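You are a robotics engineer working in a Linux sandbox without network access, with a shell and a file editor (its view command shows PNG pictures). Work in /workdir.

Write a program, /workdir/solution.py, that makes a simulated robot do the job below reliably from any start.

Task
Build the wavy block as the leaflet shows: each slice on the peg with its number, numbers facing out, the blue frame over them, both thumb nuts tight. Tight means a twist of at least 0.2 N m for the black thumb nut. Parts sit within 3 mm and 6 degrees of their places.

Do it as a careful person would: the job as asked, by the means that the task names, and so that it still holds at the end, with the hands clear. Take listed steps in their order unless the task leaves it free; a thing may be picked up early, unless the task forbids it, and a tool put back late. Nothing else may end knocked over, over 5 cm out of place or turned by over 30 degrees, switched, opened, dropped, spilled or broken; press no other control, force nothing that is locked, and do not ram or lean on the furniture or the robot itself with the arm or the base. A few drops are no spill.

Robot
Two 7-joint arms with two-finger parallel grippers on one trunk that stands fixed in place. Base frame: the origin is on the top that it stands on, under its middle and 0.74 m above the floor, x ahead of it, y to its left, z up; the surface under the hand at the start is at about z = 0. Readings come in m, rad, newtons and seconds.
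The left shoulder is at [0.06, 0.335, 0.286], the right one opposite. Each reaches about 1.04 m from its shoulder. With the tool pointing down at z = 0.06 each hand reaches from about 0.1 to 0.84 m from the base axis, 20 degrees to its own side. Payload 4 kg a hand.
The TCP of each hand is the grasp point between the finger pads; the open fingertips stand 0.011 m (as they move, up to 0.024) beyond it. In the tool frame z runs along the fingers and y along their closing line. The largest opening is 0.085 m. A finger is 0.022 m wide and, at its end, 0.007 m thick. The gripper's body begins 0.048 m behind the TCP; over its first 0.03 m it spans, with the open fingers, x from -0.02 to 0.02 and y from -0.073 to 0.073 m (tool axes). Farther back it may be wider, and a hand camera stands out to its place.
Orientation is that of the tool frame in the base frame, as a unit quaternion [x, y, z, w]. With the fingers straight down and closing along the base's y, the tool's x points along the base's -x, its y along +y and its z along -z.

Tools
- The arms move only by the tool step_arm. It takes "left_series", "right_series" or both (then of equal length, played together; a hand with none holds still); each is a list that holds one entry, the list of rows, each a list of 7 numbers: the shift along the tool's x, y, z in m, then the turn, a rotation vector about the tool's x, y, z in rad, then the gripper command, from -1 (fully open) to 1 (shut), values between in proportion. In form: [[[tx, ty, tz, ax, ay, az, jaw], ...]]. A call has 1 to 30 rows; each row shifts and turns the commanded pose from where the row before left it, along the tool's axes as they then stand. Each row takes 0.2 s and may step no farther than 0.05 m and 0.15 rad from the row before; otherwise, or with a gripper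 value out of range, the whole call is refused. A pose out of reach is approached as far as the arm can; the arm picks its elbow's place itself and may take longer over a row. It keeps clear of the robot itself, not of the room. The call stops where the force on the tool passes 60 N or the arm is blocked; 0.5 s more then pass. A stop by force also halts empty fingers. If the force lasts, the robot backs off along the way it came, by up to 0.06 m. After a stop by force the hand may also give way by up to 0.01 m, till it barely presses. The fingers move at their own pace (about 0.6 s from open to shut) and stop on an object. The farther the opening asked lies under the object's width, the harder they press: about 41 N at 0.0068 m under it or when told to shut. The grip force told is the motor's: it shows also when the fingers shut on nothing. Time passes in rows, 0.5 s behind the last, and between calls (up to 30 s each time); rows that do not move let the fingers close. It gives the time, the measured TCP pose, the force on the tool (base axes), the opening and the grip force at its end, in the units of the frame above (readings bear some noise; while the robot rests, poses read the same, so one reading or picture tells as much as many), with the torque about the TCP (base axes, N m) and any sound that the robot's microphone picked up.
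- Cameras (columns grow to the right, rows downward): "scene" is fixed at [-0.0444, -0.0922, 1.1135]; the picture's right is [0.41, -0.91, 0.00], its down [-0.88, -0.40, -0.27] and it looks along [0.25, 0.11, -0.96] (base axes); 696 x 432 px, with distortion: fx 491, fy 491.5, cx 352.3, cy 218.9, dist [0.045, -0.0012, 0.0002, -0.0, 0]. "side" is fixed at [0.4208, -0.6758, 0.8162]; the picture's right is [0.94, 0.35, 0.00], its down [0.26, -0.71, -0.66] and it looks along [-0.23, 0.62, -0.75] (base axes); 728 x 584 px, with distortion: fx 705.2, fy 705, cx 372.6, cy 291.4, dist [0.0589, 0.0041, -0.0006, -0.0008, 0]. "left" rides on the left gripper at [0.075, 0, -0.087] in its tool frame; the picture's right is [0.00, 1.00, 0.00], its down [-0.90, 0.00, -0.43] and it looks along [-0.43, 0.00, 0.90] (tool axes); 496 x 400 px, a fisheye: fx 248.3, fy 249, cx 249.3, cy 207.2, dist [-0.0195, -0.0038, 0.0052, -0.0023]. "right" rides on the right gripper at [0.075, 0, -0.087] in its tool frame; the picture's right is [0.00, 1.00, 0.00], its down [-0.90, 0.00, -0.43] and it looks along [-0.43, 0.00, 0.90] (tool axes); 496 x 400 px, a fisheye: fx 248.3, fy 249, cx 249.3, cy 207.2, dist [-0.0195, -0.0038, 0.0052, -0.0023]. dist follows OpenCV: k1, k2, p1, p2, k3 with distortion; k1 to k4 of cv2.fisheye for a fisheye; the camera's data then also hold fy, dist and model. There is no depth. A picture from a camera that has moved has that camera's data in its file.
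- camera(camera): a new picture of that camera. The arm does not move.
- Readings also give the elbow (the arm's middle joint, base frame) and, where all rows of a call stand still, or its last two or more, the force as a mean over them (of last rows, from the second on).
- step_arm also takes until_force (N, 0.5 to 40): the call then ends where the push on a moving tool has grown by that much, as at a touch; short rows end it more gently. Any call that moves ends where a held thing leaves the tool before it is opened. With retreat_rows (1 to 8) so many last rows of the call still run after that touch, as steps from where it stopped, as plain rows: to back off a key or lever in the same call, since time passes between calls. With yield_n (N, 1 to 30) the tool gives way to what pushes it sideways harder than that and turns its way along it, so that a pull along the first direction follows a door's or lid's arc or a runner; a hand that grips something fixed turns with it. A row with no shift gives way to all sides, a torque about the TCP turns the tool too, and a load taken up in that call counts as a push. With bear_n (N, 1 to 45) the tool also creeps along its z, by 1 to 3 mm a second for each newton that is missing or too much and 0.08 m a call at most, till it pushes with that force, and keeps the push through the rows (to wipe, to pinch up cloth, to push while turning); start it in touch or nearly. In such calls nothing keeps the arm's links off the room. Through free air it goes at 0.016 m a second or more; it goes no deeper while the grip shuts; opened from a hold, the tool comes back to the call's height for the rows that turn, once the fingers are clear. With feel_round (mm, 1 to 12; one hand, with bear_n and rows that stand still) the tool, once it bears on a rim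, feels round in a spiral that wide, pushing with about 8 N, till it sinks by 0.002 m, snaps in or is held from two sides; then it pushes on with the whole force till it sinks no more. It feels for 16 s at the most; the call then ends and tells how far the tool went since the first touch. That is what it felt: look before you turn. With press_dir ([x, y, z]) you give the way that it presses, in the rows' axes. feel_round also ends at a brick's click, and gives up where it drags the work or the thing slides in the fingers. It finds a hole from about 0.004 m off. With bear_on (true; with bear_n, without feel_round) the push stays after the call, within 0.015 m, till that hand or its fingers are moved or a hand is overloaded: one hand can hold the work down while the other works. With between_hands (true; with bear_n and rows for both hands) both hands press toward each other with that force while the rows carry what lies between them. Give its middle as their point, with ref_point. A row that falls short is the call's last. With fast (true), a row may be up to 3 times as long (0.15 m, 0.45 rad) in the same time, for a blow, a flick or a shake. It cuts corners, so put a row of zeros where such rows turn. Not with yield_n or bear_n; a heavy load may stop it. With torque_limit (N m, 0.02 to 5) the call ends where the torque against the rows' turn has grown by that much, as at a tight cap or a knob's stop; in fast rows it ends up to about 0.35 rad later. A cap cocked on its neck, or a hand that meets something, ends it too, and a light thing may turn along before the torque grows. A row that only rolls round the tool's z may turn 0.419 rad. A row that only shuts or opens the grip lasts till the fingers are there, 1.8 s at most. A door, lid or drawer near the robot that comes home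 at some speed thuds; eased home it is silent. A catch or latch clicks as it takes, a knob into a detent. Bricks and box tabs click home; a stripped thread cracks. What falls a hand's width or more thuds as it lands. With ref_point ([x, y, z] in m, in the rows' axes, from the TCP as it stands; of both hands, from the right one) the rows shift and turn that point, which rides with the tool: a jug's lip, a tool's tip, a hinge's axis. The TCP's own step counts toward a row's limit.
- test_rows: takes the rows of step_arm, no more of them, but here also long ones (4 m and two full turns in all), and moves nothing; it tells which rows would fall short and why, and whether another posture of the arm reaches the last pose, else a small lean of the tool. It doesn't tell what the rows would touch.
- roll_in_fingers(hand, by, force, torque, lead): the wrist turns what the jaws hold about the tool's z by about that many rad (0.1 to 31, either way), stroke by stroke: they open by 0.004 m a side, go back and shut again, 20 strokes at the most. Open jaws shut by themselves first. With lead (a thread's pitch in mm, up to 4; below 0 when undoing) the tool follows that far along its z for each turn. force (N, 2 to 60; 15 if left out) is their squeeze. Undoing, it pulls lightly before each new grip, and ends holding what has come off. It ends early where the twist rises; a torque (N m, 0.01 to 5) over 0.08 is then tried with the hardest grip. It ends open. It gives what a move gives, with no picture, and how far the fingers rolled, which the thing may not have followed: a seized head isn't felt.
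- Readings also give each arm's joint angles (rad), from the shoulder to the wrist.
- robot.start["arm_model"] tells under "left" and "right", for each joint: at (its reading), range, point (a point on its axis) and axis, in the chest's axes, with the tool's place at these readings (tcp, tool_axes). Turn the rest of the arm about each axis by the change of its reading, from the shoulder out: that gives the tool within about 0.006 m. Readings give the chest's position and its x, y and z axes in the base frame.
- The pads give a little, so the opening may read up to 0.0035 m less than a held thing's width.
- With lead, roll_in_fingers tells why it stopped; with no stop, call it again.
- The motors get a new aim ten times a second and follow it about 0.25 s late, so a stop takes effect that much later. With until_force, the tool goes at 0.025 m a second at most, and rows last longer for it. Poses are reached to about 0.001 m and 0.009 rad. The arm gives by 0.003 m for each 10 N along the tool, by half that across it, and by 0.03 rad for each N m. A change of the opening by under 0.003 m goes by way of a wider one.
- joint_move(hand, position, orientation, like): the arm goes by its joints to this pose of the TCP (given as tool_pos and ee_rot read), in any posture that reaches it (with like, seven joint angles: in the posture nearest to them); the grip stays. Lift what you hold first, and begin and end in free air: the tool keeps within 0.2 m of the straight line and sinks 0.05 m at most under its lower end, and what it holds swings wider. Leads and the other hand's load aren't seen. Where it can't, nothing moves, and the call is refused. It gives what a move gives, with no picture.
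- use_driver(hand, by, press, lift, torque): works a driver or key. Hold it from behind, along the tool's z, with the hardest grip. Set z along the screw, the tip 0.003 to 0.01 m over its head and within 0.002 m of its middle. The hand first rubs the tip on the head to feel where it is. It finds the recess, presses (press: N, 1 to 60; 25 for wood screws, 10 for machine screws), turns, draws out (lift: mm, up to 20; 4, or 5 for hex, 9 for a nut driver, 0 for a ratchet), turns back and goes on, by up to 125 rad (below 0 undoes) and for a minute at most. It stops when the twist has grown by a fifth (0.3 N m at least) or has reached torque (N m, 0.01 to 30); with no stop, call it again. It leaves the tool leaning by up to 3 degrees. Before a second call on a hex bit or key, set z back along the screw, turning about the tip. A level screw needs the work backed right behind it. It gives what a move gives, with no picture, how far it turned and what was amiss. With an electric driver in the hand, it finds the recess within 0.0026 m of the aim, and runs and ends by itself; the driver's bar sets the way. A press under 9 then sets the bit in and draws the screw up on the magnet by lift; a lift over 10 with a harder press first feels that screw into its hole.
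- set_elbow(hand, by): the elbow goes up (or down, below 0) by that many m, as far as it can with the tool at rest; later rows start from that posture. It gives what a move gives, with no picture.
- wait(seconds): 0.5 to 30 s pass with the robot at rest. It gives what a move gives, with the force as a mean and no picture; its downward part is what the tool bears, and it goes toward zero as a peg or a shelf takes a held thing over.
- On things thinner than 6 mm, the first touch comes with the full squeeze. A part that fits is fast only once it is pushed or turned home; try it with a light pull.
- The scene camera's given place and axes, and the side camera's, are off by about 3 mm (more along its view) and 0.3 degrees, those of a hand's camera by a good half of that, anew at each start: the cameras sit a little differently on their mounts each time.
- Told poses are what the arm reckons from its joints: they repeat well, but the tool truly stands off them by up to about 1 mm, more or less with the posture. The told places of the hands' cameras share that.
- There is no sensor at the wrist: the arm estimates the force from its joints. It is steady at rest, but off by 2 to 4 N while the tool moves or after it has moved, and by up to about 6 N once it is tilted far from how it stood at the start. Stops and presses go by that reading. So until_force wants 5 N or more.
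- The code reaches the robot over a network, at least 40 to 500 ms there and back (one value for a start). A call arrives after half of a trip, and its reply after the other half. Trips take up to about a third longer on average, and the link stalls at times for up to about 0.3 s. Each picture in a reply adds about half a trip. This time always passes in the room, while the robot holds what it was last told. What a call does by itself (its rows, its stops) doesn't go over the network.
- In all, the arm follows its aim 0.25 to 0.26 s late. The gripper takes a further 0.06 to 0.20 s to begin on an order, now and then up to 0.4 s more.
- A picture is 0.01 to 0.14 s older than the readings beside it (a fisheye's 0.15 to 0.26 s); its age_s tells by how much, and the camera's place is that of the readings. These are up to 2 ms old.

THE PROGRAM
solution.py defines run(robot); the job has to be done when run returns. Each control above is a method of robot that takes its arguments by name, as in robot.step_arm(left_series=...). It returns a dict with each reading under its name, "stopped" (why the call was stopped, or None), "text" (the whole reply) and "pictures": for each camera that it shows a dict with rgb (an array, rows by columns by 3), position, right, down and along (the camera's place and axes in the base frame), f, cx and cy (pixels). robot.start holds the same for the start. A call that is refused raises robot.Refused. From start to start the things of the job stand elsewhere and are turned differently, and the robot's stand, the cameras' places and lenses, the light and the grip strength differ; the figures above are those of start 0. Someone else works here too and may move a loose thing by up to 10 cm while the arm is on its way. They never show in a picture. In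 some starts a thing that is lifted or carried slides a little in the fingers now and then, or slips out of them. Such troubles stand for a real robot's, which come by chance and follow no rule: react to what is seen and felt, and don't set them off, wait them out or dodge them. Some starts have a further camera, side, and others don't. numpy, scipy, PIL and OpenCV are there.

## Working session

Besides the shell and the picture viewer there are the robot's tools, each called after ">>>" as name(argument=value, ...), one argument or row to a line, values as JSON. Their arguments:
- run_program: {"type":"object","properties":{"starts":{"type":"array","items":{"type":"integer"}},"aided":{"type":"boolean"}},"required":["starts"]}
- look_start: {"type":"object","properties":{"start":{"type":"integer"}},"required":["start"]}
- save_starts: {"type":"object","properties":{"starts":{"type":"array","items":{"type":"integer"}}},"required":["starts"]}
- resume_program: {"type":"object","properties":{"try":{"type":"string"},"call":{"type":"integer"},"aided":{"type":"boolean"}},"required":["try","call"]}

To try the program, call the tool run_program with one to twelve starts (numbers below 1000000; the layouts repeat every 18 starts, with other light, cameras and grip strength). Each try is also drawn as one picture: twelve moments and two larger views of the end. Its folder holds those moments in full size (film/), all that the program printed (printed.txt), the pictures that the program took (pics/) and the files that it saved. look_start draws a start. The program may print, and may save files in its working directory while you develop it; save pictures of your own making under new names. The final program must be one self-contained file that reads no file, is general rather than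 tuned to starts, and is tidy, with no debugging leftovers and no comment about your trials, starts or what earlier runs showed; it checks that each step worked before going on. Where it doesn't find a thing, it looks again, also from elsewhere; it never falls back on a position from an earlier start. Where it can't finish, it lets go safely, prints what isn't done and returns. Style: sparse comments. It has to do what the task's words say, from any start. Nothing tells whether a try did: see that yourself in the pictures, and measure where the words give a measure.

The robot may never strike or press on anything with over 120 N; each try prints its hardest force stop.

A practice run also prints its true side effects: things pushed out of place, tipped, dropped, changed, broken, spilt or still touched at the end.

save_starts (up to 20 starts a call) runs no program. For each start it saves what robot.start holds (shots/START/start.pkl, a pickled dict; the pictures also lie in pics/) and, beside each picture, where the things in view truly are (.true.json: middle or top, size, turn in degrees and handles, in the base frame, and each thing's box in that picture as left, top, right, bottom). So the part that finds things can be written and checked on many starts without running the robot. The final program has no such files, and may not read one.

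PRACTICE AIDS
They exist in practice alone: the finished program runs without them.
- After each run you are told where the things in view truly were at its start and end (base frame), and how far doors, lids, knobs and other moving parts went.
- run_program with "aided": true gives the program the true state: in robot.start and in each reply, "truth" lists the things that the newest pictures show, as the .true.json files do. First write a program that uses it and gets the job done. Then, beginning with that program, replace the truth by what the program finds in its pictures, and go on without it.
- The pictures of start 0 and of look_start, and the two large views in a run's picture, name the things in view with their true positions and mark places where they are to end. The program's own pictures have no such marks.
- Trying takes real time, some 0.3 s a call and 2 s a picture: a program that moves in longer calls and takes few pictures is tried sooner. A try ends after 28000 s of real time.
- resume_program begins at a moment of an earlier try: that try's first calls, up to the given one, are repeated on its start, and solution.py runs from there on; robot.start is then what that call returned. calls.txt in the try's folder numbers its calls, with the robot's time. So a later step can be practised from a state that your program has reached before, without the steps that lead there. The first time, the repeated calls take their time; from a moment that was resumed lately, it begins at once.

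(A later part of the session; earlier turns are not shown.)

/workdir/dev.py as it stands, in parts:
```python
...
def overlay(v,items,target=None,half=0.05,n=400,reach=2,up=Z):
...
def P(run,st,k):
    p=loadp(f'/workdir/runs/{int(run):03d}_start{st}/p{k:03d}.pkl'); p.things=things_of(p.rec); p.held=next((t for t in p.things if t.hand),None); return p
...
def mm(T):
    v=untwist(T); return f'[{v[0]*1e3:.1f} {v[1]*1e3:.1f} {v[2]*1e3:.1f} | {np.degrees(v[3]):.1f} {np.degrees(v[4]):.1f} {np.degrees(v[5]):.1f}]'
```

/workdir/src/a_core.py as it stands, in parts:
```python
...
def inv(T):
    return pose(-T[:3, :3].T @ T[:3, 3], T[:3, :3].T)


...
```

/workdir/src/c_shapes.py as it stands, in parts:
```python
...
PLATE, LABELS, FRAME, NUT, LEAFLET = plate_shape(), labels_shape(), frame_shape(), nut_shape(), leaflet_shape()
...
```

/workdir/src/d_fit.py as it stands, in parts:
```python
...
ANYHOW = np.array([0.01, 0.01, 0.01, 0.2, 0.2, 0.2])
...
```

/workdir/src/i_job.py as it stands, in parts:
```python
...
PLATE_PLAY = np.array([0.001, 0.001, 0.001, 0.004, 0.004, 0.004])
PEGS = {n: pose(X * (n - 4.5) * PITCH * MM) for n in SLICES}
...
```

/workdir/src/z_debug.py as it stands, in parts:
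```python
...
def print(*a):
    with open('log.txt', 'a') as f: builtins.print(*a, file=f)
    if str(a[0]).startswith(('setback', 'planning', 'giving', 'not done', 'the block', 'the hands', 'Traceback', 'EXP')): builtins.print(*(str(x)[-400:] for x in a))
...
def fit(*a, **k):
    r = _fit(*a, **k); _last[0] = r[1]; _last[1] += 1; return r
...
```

```bash
cd /workdir && for s in 42 43 44 45 46 47 48 49 50 51 52 53; do echo "== $s"; grep SEATED runs/025_start$s/log.txt | awk '{printf "%s ", $NF}'; echo; done; cat src/z_debug.py
```

```text
== 42
0.81 0.82 0.65 0.80 0.73 0.80 0.72 0.63 0.81 
== 43
0.85 0.76 0.75 0.75 0.80 0.84 0.74 0.77 0.82 
== 44
0.80 0.70 0.70 0.72 0.77 0.72 0.75 0.74 0.80 
== 45
0.83 0.74 0.63 0.73 0.74 0.78 0.78 0.76 0.84 
== 46
0.80 0.77 0.71 0.82 0.78 0.77 0.75 0.74 0.84 
== 47
0.77 0.76 0.73 0.82 0.82 0.80 0.78 0.78 0.86 
== 48
0.77 0.79 0.70 0.78 0.82 0.80 0.73 0.73 0.84 
== 49
0.84 0.74 0.65 0.74 0.75 0.76 0.69 0.72 0.86 
== 50
0.83 0.77 0.66 0.77 0.82 0.80 0.73 0.74 0.83 
== 51
0.86 0.77 0.73 0.81 0.78 0.79 0.75 0.76 0.82 
== 52
0.83 0.73 0.69 0.77 0.75 0.75 0.75 0.71 0.80 
== 53
0.81 0.77 0.77 0.74 0.78 0.78 0.72 0.75 0.88 
import pickle, time, traceback
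np.set_printoptions(precision=4, suppress=True, linewidth=220)
_read, _call = Rig.read, Rig.call
import builtins
def print(*a):
    with open('log.txt', 'a') as f: builtins.print(*a, file=f)
    if str(a[0]).startswith(('setback', 'planning', 'giving', 'not done', 'the block', 'the hands', 'Traceback', 'EXP')): builtins.print(*(str(x)[-400:] for x in a))
_n = [0, 0]
def _mm(T):
    v = untwist(T); return f'[{v[0]*1e3:.1f} {v[1]*1e3:.1f} {v[2]*1e3:.1f} | {np.degrees(v[3]):.1f} {np.degrees(v[4]):.1f} {np.degrees(v[5]):.1f}]'
def _things(sc):
    return [dict(kind=t.kind, number=t.number, T=t.T, hand=t.hand, grip=t.grip, home=t.home, blur=t.blur, votes=t.votes.copy(), hold=t.hold and tuple(t.hold),
                 shape=next((n for n in SLICES if SLICES[n] is t.shape), None)) for t in sc.things]
def _dread(self, camera, data):
    p = _read(self, camera, data)
    _n[0] += 1
    pickle.dump(dict(data=data, balls=p.balls, hand=p.hand, T=p.T, state={k: v for k, v in self.state.items() if k not in ('pictures',)}, aim=self.aim, mount=self.mount, opening=self.opening,
                     things=_things(self.scene), table=self.scene.table, bare=self.scene.bare, seen=self.scene.seen, clutter=self.scene.clutter, fallen=self.scene.fallen, call=_n[1], plate_for=_job[0].plate_for if _job else {}), open(f'p{_n[0]:03d}.pkl', 'wb'))
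    print(f'   picture p{_n[0]:03d} {camera} (#{_n[1]}) cpu={time.process_time():.0f}')
    return p
def _dcall(self, control, **a):
    _n[1] += 1
    robot = self.robot
    class Spy:
        Refused = robot.Refused
        def __getattr__(_, name):
            def f(**a):
                try: r = getattr(robot, name)(**a)
                except robot.Refused as e:
                    print(f'   REFUSED {name} {e}'); _n[1] -= 1; raise
                h = a.get('hand') or ('left' if 'left_series' in a else 'right')
                if control != 'camera':
                    extra = {k: v for k, v in a.items() if not k.endswith('series') and k not in ('hand', 'position', 'orientation', 'like', 'ref_point')}
                    known = ('stopped', 'text', 'time_s', 'truth', 'pictures', 'chest position', 'chest axes')
                    more = {k: v for k, v in r.items() if k not in known and not k.startswith(('left_', 'right_')) and 'joints allow' not in k}
                    print(f"   #{_n[1]} {r.get('time_s')} {control} {h} {extra or ''} p={r.get(h + '_tool_pos')} F={r.get(h + '_ft_force')} w={r.get(h + '_gripper_width')} q7={r.get(h + '_joint angles')[6]}",
                          (r['stopped'] or '').replace('the force on the tool changed by as much as was asked; the commanded pose now lies on the row', 'TOUCH')[:260], {k: v for k, v in more.items() if not k.startswith('stopped')} or '')
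                return r
            return f
    self.robot = Spy()
    try: return _call(self, control, **a)
    finally: self.robot = robot
Rig.read, Rig.call = _dread, _dcall
_job = []
def _wrap(cls, name, before=None, after=None):
    f = getattr(cls, name)
    def g(self, *a, **k):
        c = before(self, *a, **k) if before else None
        r = f(self, *a, **k)
        if after: after(self, r, c, *a, **k)
        return r
    setattr(cls, name, g)
def _desc(t): return f'{t.kind}{t.number or ""}({t.T[0,3]:.3f},{t.T[1,3]:.3f},{np.degrees(yaw_of(t.T)):.0f}{"" if upright(t.T) or t.kind == "leaflet" else " LYING"})'
_wrap(Job, '__init__', after=lambda s, r, c, *a: _job.append(s))
def _seen(s, r, c, *a, **k):
    new = [_desc(t) for t in s.things if t not in c]; gone = [_desc(t) for t in c if t not in s.things]
    if new or gone: print('     see: new', new, 'gone', gone, 'missing', s.missing())
_wrap(Hunt, 'clues', after=lambda s, r, c, p: print('     clues', [(round(float(m), 2), p[:2].round(3).tolist()) for m, p in sorted(r, key=lambda c: -c[0])[:6]]))
_wrap(Hunt, 'locate', after=lambda s, r, c, ps, p: print('LOCATED', p, r and (_desc(r), r.middle, 'tilt', np.degrees(np.arccos(r.T[2, 2])).round())))
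_wrap(Scene, 'review', lambda s, *a, **k: list(s.things), _seen)
_wrap(Scene, 'see', lambda s, *a, **k: list(s.things), _seen)
def _followed(s, r, c, t, p, focus):
    if focus: print(f'     follow {_desc(t)} moved {_mm(inv(c) @ t.T)} there={t in s.things}' + (f' doubt={s.doubt(t):.2f}' if t.kind == 'slice' else ''), 'support %.2f' % _last[0])
_wrap(Scene, 'follow', lambda s, t, *a: t.T, _followed)
_wrap(Planner, 'plan', after=lambda s, p, c, t, h: print('NO PLAN' if p is None else f'PLAN {_desc(t)} {p.hand} {np.array(p.grasp.name)} final={p.final} goal={p.goal[:2,3]} q={p.pick} -> {p.place}'))
_wrap(Planner, 'pull', after=lambda s, r, c, t: print('NO PULL' if r is None else f'PULL {_desc(t)} {r[0]} tilt {np.degrees(np.arccos(-r[2][2, 2])):.0f} shift {r[3]}'))
_wrap(Planner, 'clearing', after=lambda s, p, c, t: print('CLEARING', p and (_desc(p.thing), p.hand, p.goal[:2, 3])))
_fit, _last = fit, [0, 0]
def fit(*a, **k):
    r = _fit(*a, **k); _last[0] = r[1]; _last[1] += 1; return r
_wrap(Job, 'measure_grip', lambda s, t, p: (t.grip, _last[1]), lambda s, r, c, t, p: print(f'     grip {r} off nominal {_mm(t.hold.pose @ t.grip)} support {_last[0]:.2f} fits {_last[1] - c[1]}'))
_wrap(Job, 'plate_in', after=lambda s, r, c, p: print(f'     plate {_mm(inv(s.plate.T) @ r)} support {_last[0]:.2f}'))
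_wrap(Job, 'sight', after=lambda s, r, c, t, h: print(f'     error {_mm(inv(r[0]) @ t.T)}'))
_wrap(Job, 'seat', after=lambda s, r, c, t, *a: print(f'SEATED {_desc(t)} support {_last[0]:.2f}'))
_wrap(Job, 'calibrate', after=lambda s, r, c, h: print(f'CALIBRATED {h} plate {_mm(s.plate.T)} mount {_mm(s.rig.mount[h])}'))
_find_hole = find_hole
def find_hole(*a):
    r = _find_hole(*a)
    if 0.001 < a[2][0] < 0.0075: print(f'     hole {r[0] * 1000} contrast {r[1]:.2f}')
    return r
_wrap(Job, 'nut_height', after=lambda s, r, c, *a: print(f'NUT HEIGHT {r * 1000:.1f}'))
def _swung(s, r, c, h, q):
    if np.abs(s.joints(h) - q).max() > 0.25: print('     OTHER POSTURE', q, s.joints(h))
_wrap(Rig, 'swing', after=_swung)
_build = Job.build
def _dbuild(self):
    try: _build(self)
    except (Trouble, Hopeless): raise
    except Exception:
        print(traceback.format_exc()); raise
Job.build = _dbuild
```

```bash
cd /workdir && cat > t49.py <<'E'
from dev import *
p=P(25,50,82)
plate=[t for t in p.things if t.kind=='plate'][0]
th=[t for t in p.things if t.number==8][0]
others=[(t.shape,t.T) for t in p.things if t is not th and t.kind not in('plate','leaflet')]
print([(t.kind,t.number,t.home is not None) for t in p.things])
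Tp,s,_=fit(PLATE,plate.T,[p],PLATE_PLAY,(3,2,1.5),[(t.shape,t.T) for t in p.things if t is not plate and t.kind!='leaflet'])
goal=Tp@PEGS[8]
for reaches in ((5,3,2,1.5),(3,2,1.5),(2,1.5)):
    T,s,n=fit(th.shape,goal,[p],ANYHOW,reaches,others=others)
    print(reaches,mm(inv(goal)@T),s,n)
T,s,n=fit(th.shape,goal,[p],ANYHOW,others=others)
a=overlay(p,[(th.shape,T)],target=goal[:3,3]+Z*0.02,half=0.06,n=500)
b=overlay(p,[(th.shape,goal)],target=goal[:3,3]+Z*0.02,half=0.06,n=500)
cv2.imwrite('v/t49.png',np.hstack([a,b]))
E
python3 t49.py
```

```text
[('plate', None, False), ('leaflet', None, False), ('frame', None, False), ('slice', 6, True), ('slice', 2, True), ('slice', 1, True), ('slice', 8, False), ('slice', 5, True), ('slice', 3, True), ('slice', 4, True), ('slice', 7, True), ('nut', None, False), ('nut', None, False)]
(5, 3, 2, 1.5) [1.2 1.0 4.3 | 0.3 0.5 0.4] 0.6400918124400661 104.0
(3, 2, 1.5) [-0.3 0.4 -0.6 | 0.2 0.1 0.5] 0.691890631575633 91.0
(2, 1.5) [-0.2 0.4 -0.5 | 0.2 0.1 0.4] 0.6803435828321986 90.0
```

View /workdir/v/t49.png

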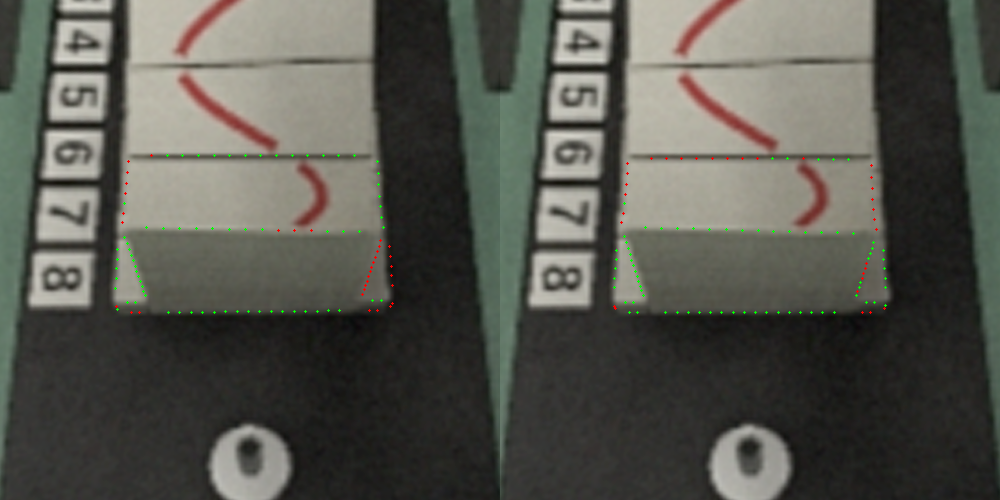

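```bash
cd /workdir && grep -n -B32 -A28 "did not catch" runs/025_start49/log.txt | cut -c1-240
```

```text
420-   picture p094 left (#244) cpu=46
421-     plate [-0.9 -0.5 -0.3 | -0.0 0.1 0.0] support 0.93
422-SEATED frame(0.291,0.060,-90) support 0.86
423-PLAN nut(0.426,0.430,-0) left [0.0252 0.5236 0.     0.     0.     0.     0.    ] final=True goal=[ 0.2907 -0.0545] q=[-0.2695  0.4335  0.      2.0068  0.0014  0.7005 -0.2552] -> [ 1.0274  0.4992  0.      1.7403 -0.0001  0.9018 -2.0724]
424-   #245 406.4 step_arm left  p=[0.2921, 0.0401, 0.1293] F=[0.4, -0.2, 2.2] w=0.0451 q7=0.668  
425-   #246 410.1 joint_move left  p=[0.4261, 0.43, 0.118] F=[1.9, -0.8, 0.8] w=0.0451 q7=-0.234  
426-   picture p095 left (#247) cpu=46
427-     hole [ 0.2 -0.   0. ] contrast 1.41
428-     follow nut(0.426,0.430,-0) moved [-0.0 -0.0 0.0 | 0.0 -0.0 0.0] there=True support 0.70
429-   #248 412.7 step_arm left  p=[0.4261, 0.4297, 0.0455] F=[1.0, -0.9, 2.9] w=0.0451 q7=-0.232  
430-   picture p096 left (#249) cpu=47
431-     hole [-0.   0.2  0. ] contrast 1.84
432-     follow nut(0.426,0.430,-0) moved [-0.3 -0.2 -0.1 | 0.0 -0.0 0.0] there=True support 0.56
433-   #250 414.2 step_arm left {'until_force': 10} p=[0.426, 0.43, 0.0279] F=[1.6, 0.3, 2.5] w=0.0451 q7=-0.23  
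434-   picture p097 left (#251) cpu=47
435-     hole [-0. -0.  0.] contrast 1.80
436-     follow nut(0.427,0.430,-0) moved [0.4 -0.3 -0.0 | 0.0 -0.0 0.0] there=True support 0.49
437-   #252 415.6 step_arm left  p=[0.4256, 0.4299, 0.0275] F=[2.0, -0.1, 2.0] w=0.0252 q7=-0.229  
438-   #253 416.9 step_arm left  p=[0.4256, 0.43, 0.1181] F=[2.7, -1.2, 0.7] w=0.0252 q7=-0.236  
439-   #254 423.0 joint_move left  p=[0.2905, -0.0541, 0.1502] F=[2.2, 0.6, 1.2] w=0.0247 q7=-2.053  
440-   #255 423.9 step_arm left  p=[0.2905, -0.0543, 0.0903] F=[2.0, -0.3, 2.0] w=0.0247 q7=-2.068  
441-   picture p098 left (#256) cpu=48
442-     hole [-2.6 -2.   0. ] contrast 1.53
443-     plate [0.4 0.2 0.2 | 0.0 -0.0 0.0] support 0.85
444-   #257 425.3 step_arm left {'until_force': 8} p=[0.2932, -0.0521, 0.0808] F=[1.0, -0.6, 1.3] w=0.0247 q7=-2.059  
445-   picture p099 left (#258) cpu=48
446-     hole [0. 0. 0.] contrast 1.37
447-     plate [0.0 0.1 -0.1 | 0.0 0.0 0.0] support 0.83
448-   #259 426.4 step_arm left {'until_force': 8} p=[0.2918, -0.0525, 0.0738] F=[1.5, 0.7, 2.0] w=0.0247 q7=-2.061  
449-   #260 428.2 step_arm left {'until_force': 6} p=[0.2921, -0.0526, 0.0636] F=[0.6, -0.2, 4.1] w=0.0247 q7=-2.059  
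450-   #261 435.1 step_arm left {'bear_n': 5, 'torque_limit': 0.3} p=[0.287, -0.0558, 0.063] F=[0.9, -2.0, 7.8] w=0.0247 q7=1.292  
451-   #262 437.3 step_arm left {'until_force': 7} p=[0.2867, -0.055, 0.0684] F=[-0.1, 0.4, 0.9] w=0.0247 q7=1.299  
452:setback: the nut's thread did not catch
453-   #263 440.4 step_arm left {'until_force': 15} p=[0.2875, -0.0552, 0.1306] F=[1.7, 0.6, 1.2] w=0.0247 q7=1.396  
454-   #264 442.4 joint_move right  p=[0.518, -0.3294, 0.3469] F=[0.2, -1.0, -0.8] w=0.066 q7=-2.506  
455-   #265 444.9 joint_move left  p=[0.344, -0.1586, 0.1243] F=[2.0, 1.8, 1.9] w=0.0247 q7=1.538  
456-   #266 447.2 joint_move left  p=[0.437, -0.0866, 0.1181] F=[0.4, 0.3, 1.2] w=0.0247 q7=1.789  
457-   picture p100 left (#267) cpu=48
458-   #268 449.1 step_arm left  p=[0.4379, -0.0866, 0.0419] F=[2.1, -0.2, 2.5] w=0.0247 q7=1.78  
459-   #269 449.9 step_arm left  p=[0.4375, -0.0866, 0.0359] F=[2.5, 0.4, 1.0] w=0.0247 q7=1.778  
460-   #270 451.5 step_arm left {'until_force': 6} p=[0.4379, -0.0868, 0.0242] F=[1.7, -0.5, 2.2] w=0.0247 q7=1.777  
461-   #271 452.5 step_arm left  p=[0.4378, -0.0868, 0.0232] F=[1.2, 0.8, 2.0] w=0.0391 q7=1.777  
462-   #272 453.9 step_arm left  p=[0.4369, -0.0866, 0.1134] F=[1.3, 0.2, 1.3] w=0.0391 q7=1.787  
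463-PLAN nut(0.440,-0.085,180) left [0.0252 0.5236 0.     0.     0.     0.     0.    ] final=True goal=[ 0.2907 -0.0545] q=[0.8265 0.7681 0.     1.3411 0.     1.0323 1.7915] -> [ 1.0274  0.4992  0.      1.7403 -0.0001  0.9018 -2.0724]
464-   #273 455.4 step_arm left  p=[0.4374, -0.0865, 0.1135] F=[1.1, 0.5, 1.1] w=0.0451 q7=1.787  
465-   #274 456.2 joint_move left  p=[0.4394, -0.0846, 0.117] F=[1.5, 0.3, 0.9] w=0.0451 q7=1.792  
466-   picture p101 left (#275) cpu=49
467-     hole [-0.   0.2  0. ] contrast 1.13
468-     follow nut(0.437,-0.086,180) moved [3.0 1.0 0.1 | 0.0 -0.0 0.0] there=True support 0.69
469-   #276 458.3 step_arm left  p=[0.4371, -0.085, 0.0449] F=[1.3, -0.2, 2.3] w=0.0451 q7=1.796  
470-   picture p102 left (#277) cpu=50
471-     hole [-0.2 -0.   0. ] contrast 1.31
472-     follow nut(0.437,-0.086,180) moved [0.2 0.1 0.2 | 0.0 0.0 -0.0] there=True support 0.57
473-   #278 459.8 step_arm left {'until_force': 10} p=[0.4368, -0.086, 0.0275] F=[2.2, -0.5, 3.1] w=0.0451 q7=1.792  
474-   picture p103 left (#279) cpu=50
475-     hole [-0.2 -0.   0. ] contrast 1.20
476-     follow nut(0.437,-0.086,180) moved [-0.0 -0.1 0.2 | 0.0 -0.0 0.0] there=True support 0.52
477-   #280 461.7 step_arm left  p=[0.4369, -0.086, 0.0277] F=[2.5, 0.0, 3.4] w=0.0252 q7=1.794  
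478-   #281 462.9 step_arm left  p=[0.4372, -0.0851, 0.1176] F=[1.1, 0.2, 0.1] w=0.0252 q7=1.782  
479-   #282 474.8 joint_move left  p=[0.29, -0.055, 0.151] F=[1.6, 0.4, 1.3] w=0.0252 q7=-2.051  
480-   #283 475.7 step_arm left  p=[0.2907, -0.0548, 0.0913] F=[2.5, 0.4, 2.7] w=0.0252 q7=-2.065  
```

```bash
cd /workdir && grep -n -B8 -A10 "REFUSED" runs/025_start52/log.txt | cut -c1-330; cat src/g_rig.py
```

```text
495-   #296 667.2 step_arm left {'until_force': 10} p=[0.2908, -0.0535, 0.0605] F=[1.1, 0.5, 1.0] w=0.0383 q7=0.604  
496-   #297 680.3 roll_in_fingers left {'torque': 0.4, 'by': 4, 'force': 60} p=[0.2909, -0.0533, 0.0604] F=[1.5, -0.5, -0.3] w=0.0383 q7=0.78 the twist at the wrist rose to the torque asked for {'fingers rolled': 0.017, 'strokes': 2}
497-   #298 681.6 step_arm left  p=[0.2915, -0.0535, 0.1509] F=[0.5, 0.5, 0.3] w=0.0383 q7=0.876  
498-PLAN nut(0.143,-0.274,0) left [ 0.0252  2.618  -0.2618  3.1416 -0.      0.      0.    ] final=False goal=[ 0.35   -0.2058] q=[ 1.3317  1.0364  0.      0.8021 -0.1882  1.4883 -0.7752] -> [ 0.9425  0.9473  0.      0.9963 -0.2533  1.3021 -1.124 ]
499-   #299 691.0 joint_move right  p=[0.2671, -0.6169, 0.3663] F=[-0.3, -0.3, -0.4] w=0.0389 q7=-2.499  
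500-     OTHER POSTURE [-1.0608 -0.0116 -0.0094  1.6997 -0.1219  1.3093 -2.4934] [-0.709 -0.023  0.339  1.709 -0.115  1.311 -2.499]
501-   #300 695.2 joint_move right  p=[-0.1149, -0.6308, 0.3237] F=[-0.8, -1.7, 0.4] w=0.0389 q7=-2.587  
502-   #301 696.5 step_arm left  p=[0.2914, -0.0536, 0.1504] F=[0.5, 0.4, 1.0] w=0.0422 q7=0.876  
503:   REFUSED joint_move it found no way there; nothing moved
504-   #302 699.7 joint_move left  p=[0.254, -0.168, 0.1319] F=[0.1, 0.4, 1.8] w=0.0422 q7=0.052  
505:   REFUSED joint_move it found no way there; nothing moved
506-   #303 701.7 joint_move left  p=[0.2114, -0.2253, 0.1235] F=[1.0, 0.8, 0.8] w=0.0422 q7=-0.365  
507:   REFUSED joint_move it found no way there; nothing moved
508-   #304 703.2 joint_move left  p=[0.1818, -0.252, 0.1204] F=[1.0, 0.8, 1.1] w=0.0422 q7=-0.574  
509:   REFUSED joint_move it found no way there; nothing moved
510-setback: joint_move was refused: it found no way there; nothing moved
511-PLAN nut(0.143,-0.274,0) left [ 0.0252  0.5236  0.2618  0.     -0.     -0.      0.    ] final=False goal=[ 0.35   -0.2358] q=[ 1.297   0.8251  0.      1.2586 -0.2992  1.013  -1.6672] -> [ 0.9621  0.9549  0.      0.9799 -0.276   1.2416 -1.3914]
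512-   #305 711.6 joint_move left  p=[0.1475, -0.2715, 0.1181] F=[0.4, -0.8, 0.3] w=0.0422 q7=-1.656  
513-   picture p103 left (#306) cpu=61
514-     hole [-0. -0.  0.] contrast 1.27
515-     follow nut(0.141,-0.273,-0) moved [-1.9 1.2 -0.0 | 0.0 -0.0 0.0] there=True support 0.64
516-   #307 713.2 step_arm left  p=[0.1453, -0.2701, 0.0468] F=[0.5, -0.3, 1.5] w=0.0422 q7=-1.607  
517-   picture p104 left (#308) cpu=62
518-     hole [-0. -0.  0.] contrast 1.38
519-     follow nut(0.141,-0.274,-0) moved [-0.5 -1.2 -0.1 | 0.0 -0.0 0.0] there=True support 0.52
# ---------------------------------------------------------------- moving without touching

class Trouble(Exception):
    """A step did not go as planned."""


class Refusal(Trouble):
    """The robot would not take a command."""


class Hopeless(Exception):
    """There is no use in trying again."""


TIME_ALLOWED = 3000
SELF_MARGIN, TRAVEL_MARGIN, TRAVEL_FLOOR = 0.006, 0.012, 0.063
PARKED = [(0.1, 1.7), (-0.3, 1.9), (0.35, 1.3), (-0.6, 1.9)]
POSTURES = [(swivel, flip) for flip in (False, True) for swivel in (0.0, 0.45, -0.45, 0.9, -0.9)]


class Rig:
    """The robot, with what is known of the room around it."""

    def __init__(self, robot, scene):
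        self.robot, self.scene, self.state = robot, scene, dict(robot.start)
        chest = np.array(self.state["chest position"], float)
        self.arms = {h: Arm(self.state["arm_model"][h], chest) for h in HANDS}
        self.aim = {h: self.tool(h) for h in HANDS}
        self.opening = dict.fromkeys(HANDS, WIDEST)
        self.mount = {camera: np.eye(4) for camera in ("scene", *HANDS)}
        self.random = np.random.default_rng(0)
        self.deadline = self.state["time_s"] + TIME_ALLOWED

    def joints(self, hand):
        return np.array(self.state[hand + "_joint angles"], float)

    def tool(self, hand):
        return pose(self.state[hand + "_tool_pos"], Rotation.from_quat(self.state[hand + "_ee_rot"]).as_matrix())

    def width(self, hand):
        return float(np.clip(self.state[hand + "_gripper_width"], 0, WIDEST))

    def force(self, hand):
        return np.array(self.state[hand + "_ft_force"], float)

    def held(self, hand):
        return next((t for t in self.scene.things if t.hand == hand), None)

    def body(self, hand):
        centres, radii = self.arms[hand].balls(self.joints(hand), self.width(hand))
        return np.c_[centres[0], radii]

    # Clearance and postures

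    def room_distance(self, points, skip=(), floor=0.0):
        low, high = self.scene.table + [(-0.2, -0.2), (0.0, 0.2)]
        distance = np.minimum(points[..., 2] - floor, np.minimum(points[..., :2] - low, high - points[..., :2]).min(-1))
        for thing in self.scene.things:
            if thing.hand is None and thing not in skip:
                shape = thing.shape
                rough = box_distance(points, thing.T, np.array([[shape.low, shape.high]]))
                for reach, boxes in ((0.04, shape.hull), (0.012, shape.skin)):
                    near = rough < reach
                    if near.any():
                        rough[near] = box_distance(points[near], thing.T, boxes)
                distance = np.minimum(distance, rough)
        return distance

    def room_for(self, thing, points):
        """How far the thing's points, set down like this, would be from all else that stands on the table."""
        distances = self.room_distance(points, [thing], -1), stand_distance(points), self.scene.clutter_distance(points)
        return np.min(distances, axis=0).min(-1)

    def clearance(self, hand, q, opening, load=None, skip=(), floor=0.0, other=True):
        centres, radii = self.arms[hand].balls(q, opening, load)
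        points, size = centres[:, UPPER_BALLS:], radii[UPPER_BALLS:]
        distance = np.minimum(self.room_distance(points, skip, floor), stand_distance(points) - SELF_MARGIN) - size
        own = ball_distance(centres[:, ARM_BALLS:], centres[:, :UPPER_BALLS], radii[:UPPER_BALLS]) - radii[ARM_BALLS:]
        mast = rod_distance(centres[:, :UPPER_BALLS], *ROBOT_RODS[1]) - radii[:UPPER_BALLS]
        least = np.min([distance.min(1), own.min(1), mast.min(1)], axis=0)
        if other:
            body = self.body(other_hand(hand))
            least = np.minimum(least, (ball_distance(centres, body[:, :3], body[:, 3]) - radii).min(1) - 0.015)
        return least

    def load(self, hand):
        thing = self.held(hand)
        return None if thing is None else np.c_[apply(thing.grip, thing.shape.balls[:, :3]), thing.shape.balls[:, 3]]

    def posture(self, hand, poses, openings, skip=(), margin=0.001, near=None):
        """The best joint angles for the first of these poses from which the rest follow in a straight move.

        Returns the angles and their cost, which is infinite where there are none."""
        arm, count = self.arms[hand], len(poses)
        swivel, flip = np.repeat(POSTURES, count, axis=0).T
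        q, slack = arm.inverse(np.tile(poses, (len(POSTURES), 1, 1)), swivel, flip > 0)
        q, slack = q.reshape(-1, count, 7), slack.reshape(-1, count).min(1)
        good = (slack > 0.08) & (np.abs(q[..., 5]).min(1) > 0.15) & (np.ptp(q, axis=1).max(1) < 1.0)
        if not good.any():
            return None, np.inf
        q, slack = q[good], slack[good]
        room = np.min([self.clearance(hand, q.reshape(-1, 7), opening, skip=skip, other=False).reshape(-1, count)
                       for opening in openings], axis=(0, 2))
        centres, radii = arm.balls(q.reshape(-1, 7), max(openings))
        crowding = np.maximum(radii - self.scene.clutter_distance(centres), 0).reshape(len(q), -1).max(1)
        start = self.joints(hand) if near is None else near
        cost = 0.15 * np.abs(q[:, 0] - start).max(1) + 0.6 * np.abs(q[:, 0, 2]) + 0.5 * (q[:, 0, 5] < 0)
        cost += 5 * np.maximum(0.25 - slack, 0) + 60 * np.maximum(0.012 - room, 0) + 3 * (crowding / 0.01) ** 2
        cost[room < margin] = np.inf
        return q[cost.argmin(), 0], cost.min()

    def parking(self, hand, work):
        """Postures, the best first, in which this arm leaves room for the other one to go through the given ones."""
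        busy = self.arms[other_hand(hand)]
        path = np.concatenate([np.linspace(a, b, 5) for a, b in zip([self.joints(other_hand(hand)), *work], work)])
        centres, sizes = busy.balls(path[2:], WIDEST)
        now, side = self.joints(hand), 1 if hand == "left" else -1
        stops = np.array([(side * bearing, lean, 0, bend, 0, np.pi - lean - bend, 0)
                          for bearing in np.arange(-0.3, 2.2, 0.3) for lean, bend in PARKED]) * self.arms[hand].signs
        stops[:, 6] = now[6]
        stops = np.r_[[now], stops[self.clearance(hand, stops, self.width(hand), floor=0.15) > 0.03]]
        own, radii = self.arms[hand].balls(stops, self.width(hand))
        room = ball_distance(own, centres.reshape(-1, 3), np.tile(sizes, len(centres))) - radii
        cost = 0.15 * np.abs(stops - now).max(1) + 0.1 * (np.arange(len(stops)) > 0)
        cost += 8 * (np.maximum(0.12 - room[:, :ARM_BALLS], 0).sum(1) + 3 * np.maximum(0.12 - room[:, ARM_BALLS:], 0).max(1))
        at_work = busy.balls(work, WIDEST)[0]
        fits = (ball_distance(own, at_work.reshape(-1, 3), np.tile(sizes, len(at_work))) - radii).min(1) > 0.02
        return stops[fits][np.argsort(cost[fits])]

    def route(self, hand, goal):
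        arm, start = self.arms[hand], self.joints(hand)
        opening, load = self.width(hand), self.load(hand)
        ends = self.clearance(hand, [start, goal], opening, load, floor=TRAVEL_FLOOR)

        def free(a, b):
            q = np.linspace(a, b, int(np.abs(a - b).max() / 0.04) + 3)
            margin = np.full(len(q), TRAVEL_MARGIN)
            for end, room in zip((start, goal), ends):
                margin = np.minimum(margin, room - 0.002 + 0.04 * np.abs(q - end).max(1))
            return (self.clearance(hand, q, opening, load, floor=TRAVEL_FLOOR) > margin).all()

        if free(start, goal):
            return [goal]
        tools = arm.forward([start, goal])[0]
        out, back = [], []
        for spread in (0.15, 0.3, 0.5, 0.8):
            stops = start + self.random.uniform(0, 1, (40, 1)) * (goal - start)
            stops += self.random.normal(0, spread, stops.shape)
            for q, T in zip((start, goal), tools):
                lifts = [pose(self.random.normal(0, 0.1 * spread, 3) + Z * 0.25 * spread) @ T for _ in range(6)]
                stops = np.r_[stops, arm.inverse(lifts, q[2], q[5] < 0)[0]]
            stops = stops[arm.slack(stops) > 0.05]
            stops = stops[self.clearance(hand, stops, opening, load, floor=TRAVEL_FLOOR) > 0.025]
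            for stop in sorted(stops, key=lambda s: np.linalg.norm(s - start) + np.linalg.norm(s - goal))[:25]:
                first, second = free(start, stop), free(stop, goal)
                if first and second:
                    return [stop, goal]
                out += [stop] * bool(first)
                back += [stop] * bool(second)
            for a, b in sorted(itertools.product(out, back), key=lambda pair: np.linalg.norm(pair[0] - pair[1]))[:30]:
                if free(a, b):
                    return [a, b, goal]
        raise Trouble(f"no free way for the {hand} hand")

    # Commands

    def call(self, control, **arguments):
        if self.state["time_s"] > self.deadline:
            self.deadline = np.inf
            raise Hopeless("the job takes too long")
        try:
            reply = getattr(self.robot, control)(**arguments)
        except self.robot.Refused as refusal:
            raise Refusal(f"{control} was refused: {refusal}") from None
        self.state.update(reply)
        for thing in self.scene.things:
            if thing.hand and self.width(thing.hand) < thing.hold.width - 0.008:
                hand, thing.T = thing.hand, self.tool(thing.hand) @ thing.grip
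                self.scene.forget(thing)
                self.scene.fallen.append(thing.kind)
                self.aim[hand] = self.tool(hand)
                raise Trouble(f"the {thing.kind} slipped out of the fingers")
        return reply

    def jaw(self, hand):
        return float(1 - 2 * self.opening[hand] / WIDEST)

    def settle(self, hand, aim):
        """Notes where the hand was sent, or where it is if it did not get there; tells whether it did."""
        shift, angle = gap(aim, self.tool(hand))
        arrived = not self.state["stopped"] and shift < 0.006 and angle < 0.05
        self.aim[hand] = aim if arrived else self.tool(hand)
        return arrived

    def rows(self, hand, T, count):
        start = self.aim[hand]
        shift, spin_by = (T[:3, 3] - start[:3, 3]) / count, untwist(inv(start) @ T)[3:] / count
        return [[*((start[:3, :3] @ turn(spin_by * i)).T @ shift).tolist(), *spin_by.tolist(), self.jaw(hand)]
                for i in range(count)]

    def line(self, hand, T, step=0.03, **how):
        shift, angle = gap(self.aim[hand], T)
        count = min(30, int(max(shift / step, angle / 0.12)) + 1)
        self.call("step_arm", **{hand + "_series": [self.rows(hand, T, count)]}, **how)
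        return self.settle(hand, T)

    def grip(self, hand, opening):
        self.opening[hand] = float(np.clip(opening, 0, WIDEST))
        self.call("step_arm", **{hand + "_series": [self.rows(hand, self.aim[hand], 1)]})

    def feel(self, hand):
        """Feels round for the hole and pushes the held thing in."""
        self.call("step_arm", **{hand + "_series": [self.rows(hand, self.aim[hand], 2)]}, bear_n=12, feel_round=3)
        self.aim[hand] = self.tool(hand)

    def twirl(self, hand, axis_point):
        """Turns the hand clockwise about a line along its z, as far as the wrist allows, while it bears down lightly."""
        arm = self.arms[hand]
        count = min(30, int((arm.range[6, 1] - 0.3 - self.joints(hand)[6] * arm.signs[6]) / 0.14))
        rows = [[0, 0, 0, 0, 0, 0.14, self.jaw(hand)]] * max(count, 1)
        self.call("step_arm", **{hand + "_series": [rows]}, bear_n=5, torque_limit=0.3, ref_point=axis_point.tolist())
        self.aim[hand] = self.tool(hand)

    def roll(self, hand, torque, **how):
        """Turns what is between the fingers; tells the twist at which that ended, or zero if none was felt."""
        stopped = self.call("roll_in_fingers", hand=hand, torque=torque, **how)["stopped"] or ""
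        self.aim[hand], self.opening[hand] = self.tool(hand), self.width(hand)
        slipping = re.search(r"about ([0-9.]+) N m", stopped)
        return float(slipping[1]) if slipping else torque * ("torque" in stopped)

    def swing(self, hand, q):
        """Goes to the posture in one joint move, or in halves where that would stray or is refused."""
        start = self.joints(hand)
        path = self.arms[hand].forward(np.linspace(start, q, 21))[0]
        points, T = path[:, :3, 3], path[-1]
        if (np.linalg.norm(points - np.linspace(points[0], points[-1], 21), axis=1).max() < 0.14
                and points[:, 2].min() > min(points[0, 2], points[-1, 2]) - 0.035):
            try:
                self.call("joint_move", hand=hand, position=T[:3, 3].tolist(), like=q.tolist(),
                          orientation=Rotation.from_matrix(T[:3, :3]).as_quat().tolist())
                if not self.settle(hand, T):
                    raise Trouble(f"the {hand} arm stopped on its way: {self.state['stopped']}")
                return
            except Refusal:
                if np.abs(q - start).max() < 0.3:
                    raise
        self.swing(hand, (start + q) / 2)
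        self.swing(hand, q)

    def travel(self, hand, q):
        if np.abs(q - self.joints(hand)).max() > 0.004:
            for stop in self.route(hand, q):
                self.swing(hand, stop)

    def make_room(self, hand, work):
        """Parks the other arm clear of the given postures of this one."""
        other = other_hand(hand)
        for stop in self.parking(other, work)[:4]:
            try:
                return self.travel(other, stop)
            except Trouble:
                continue
        raise Trouble(f"the {other} arm cannot make room")

    def go(self, hand, q, opening=None):
        self.make_room(hand, [q])
        if opening is not None and abs(opening - self.width(hand)) > 0.003:
            self.grip(hand, opening)
        self.travel(hand, q)

    def try_to_go(self, hand, q):
        try:
            self.go(hand, q, WIDEST)
        except Trouble:
            return False
        return True

    def picture(self, camera):
        return self.read(camera, self.call("camera", camera=camera)["pictures"][camera])

    def read(self, camera, data):
        rods = [np.c_[np.linspace(a, b, 30), np.full(30, radius + 0.002)] for a, b, radius in ROBOT_RODS]
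        bracket = np.c_[np.linspace((-0.09, 0, 0.09), (0.055, 0, 0.09), 8), np.full(8, 0.034)]
        bodies = [self.body(hand) for hand in HANDS]
        for hand, body in zip(HANDS, bodies):
            body[:, 3] += np.where((np.arange(len(body)) < ARM_BALLS) | (hand != camera), 0.014, 0.001)
        picture = Picture(data, np.concatenate([*rods, bracket, *bodies]), camera if camera in HANDS else None)
        picture.T = picture.told @ self.mount[camera]
        for thing in self.scene.things:
            if thing.hand:
                thing.T = (picture.tool if thing.hand == camera else self.tool(thing.hand)) @ thing.grip
        return picture
```

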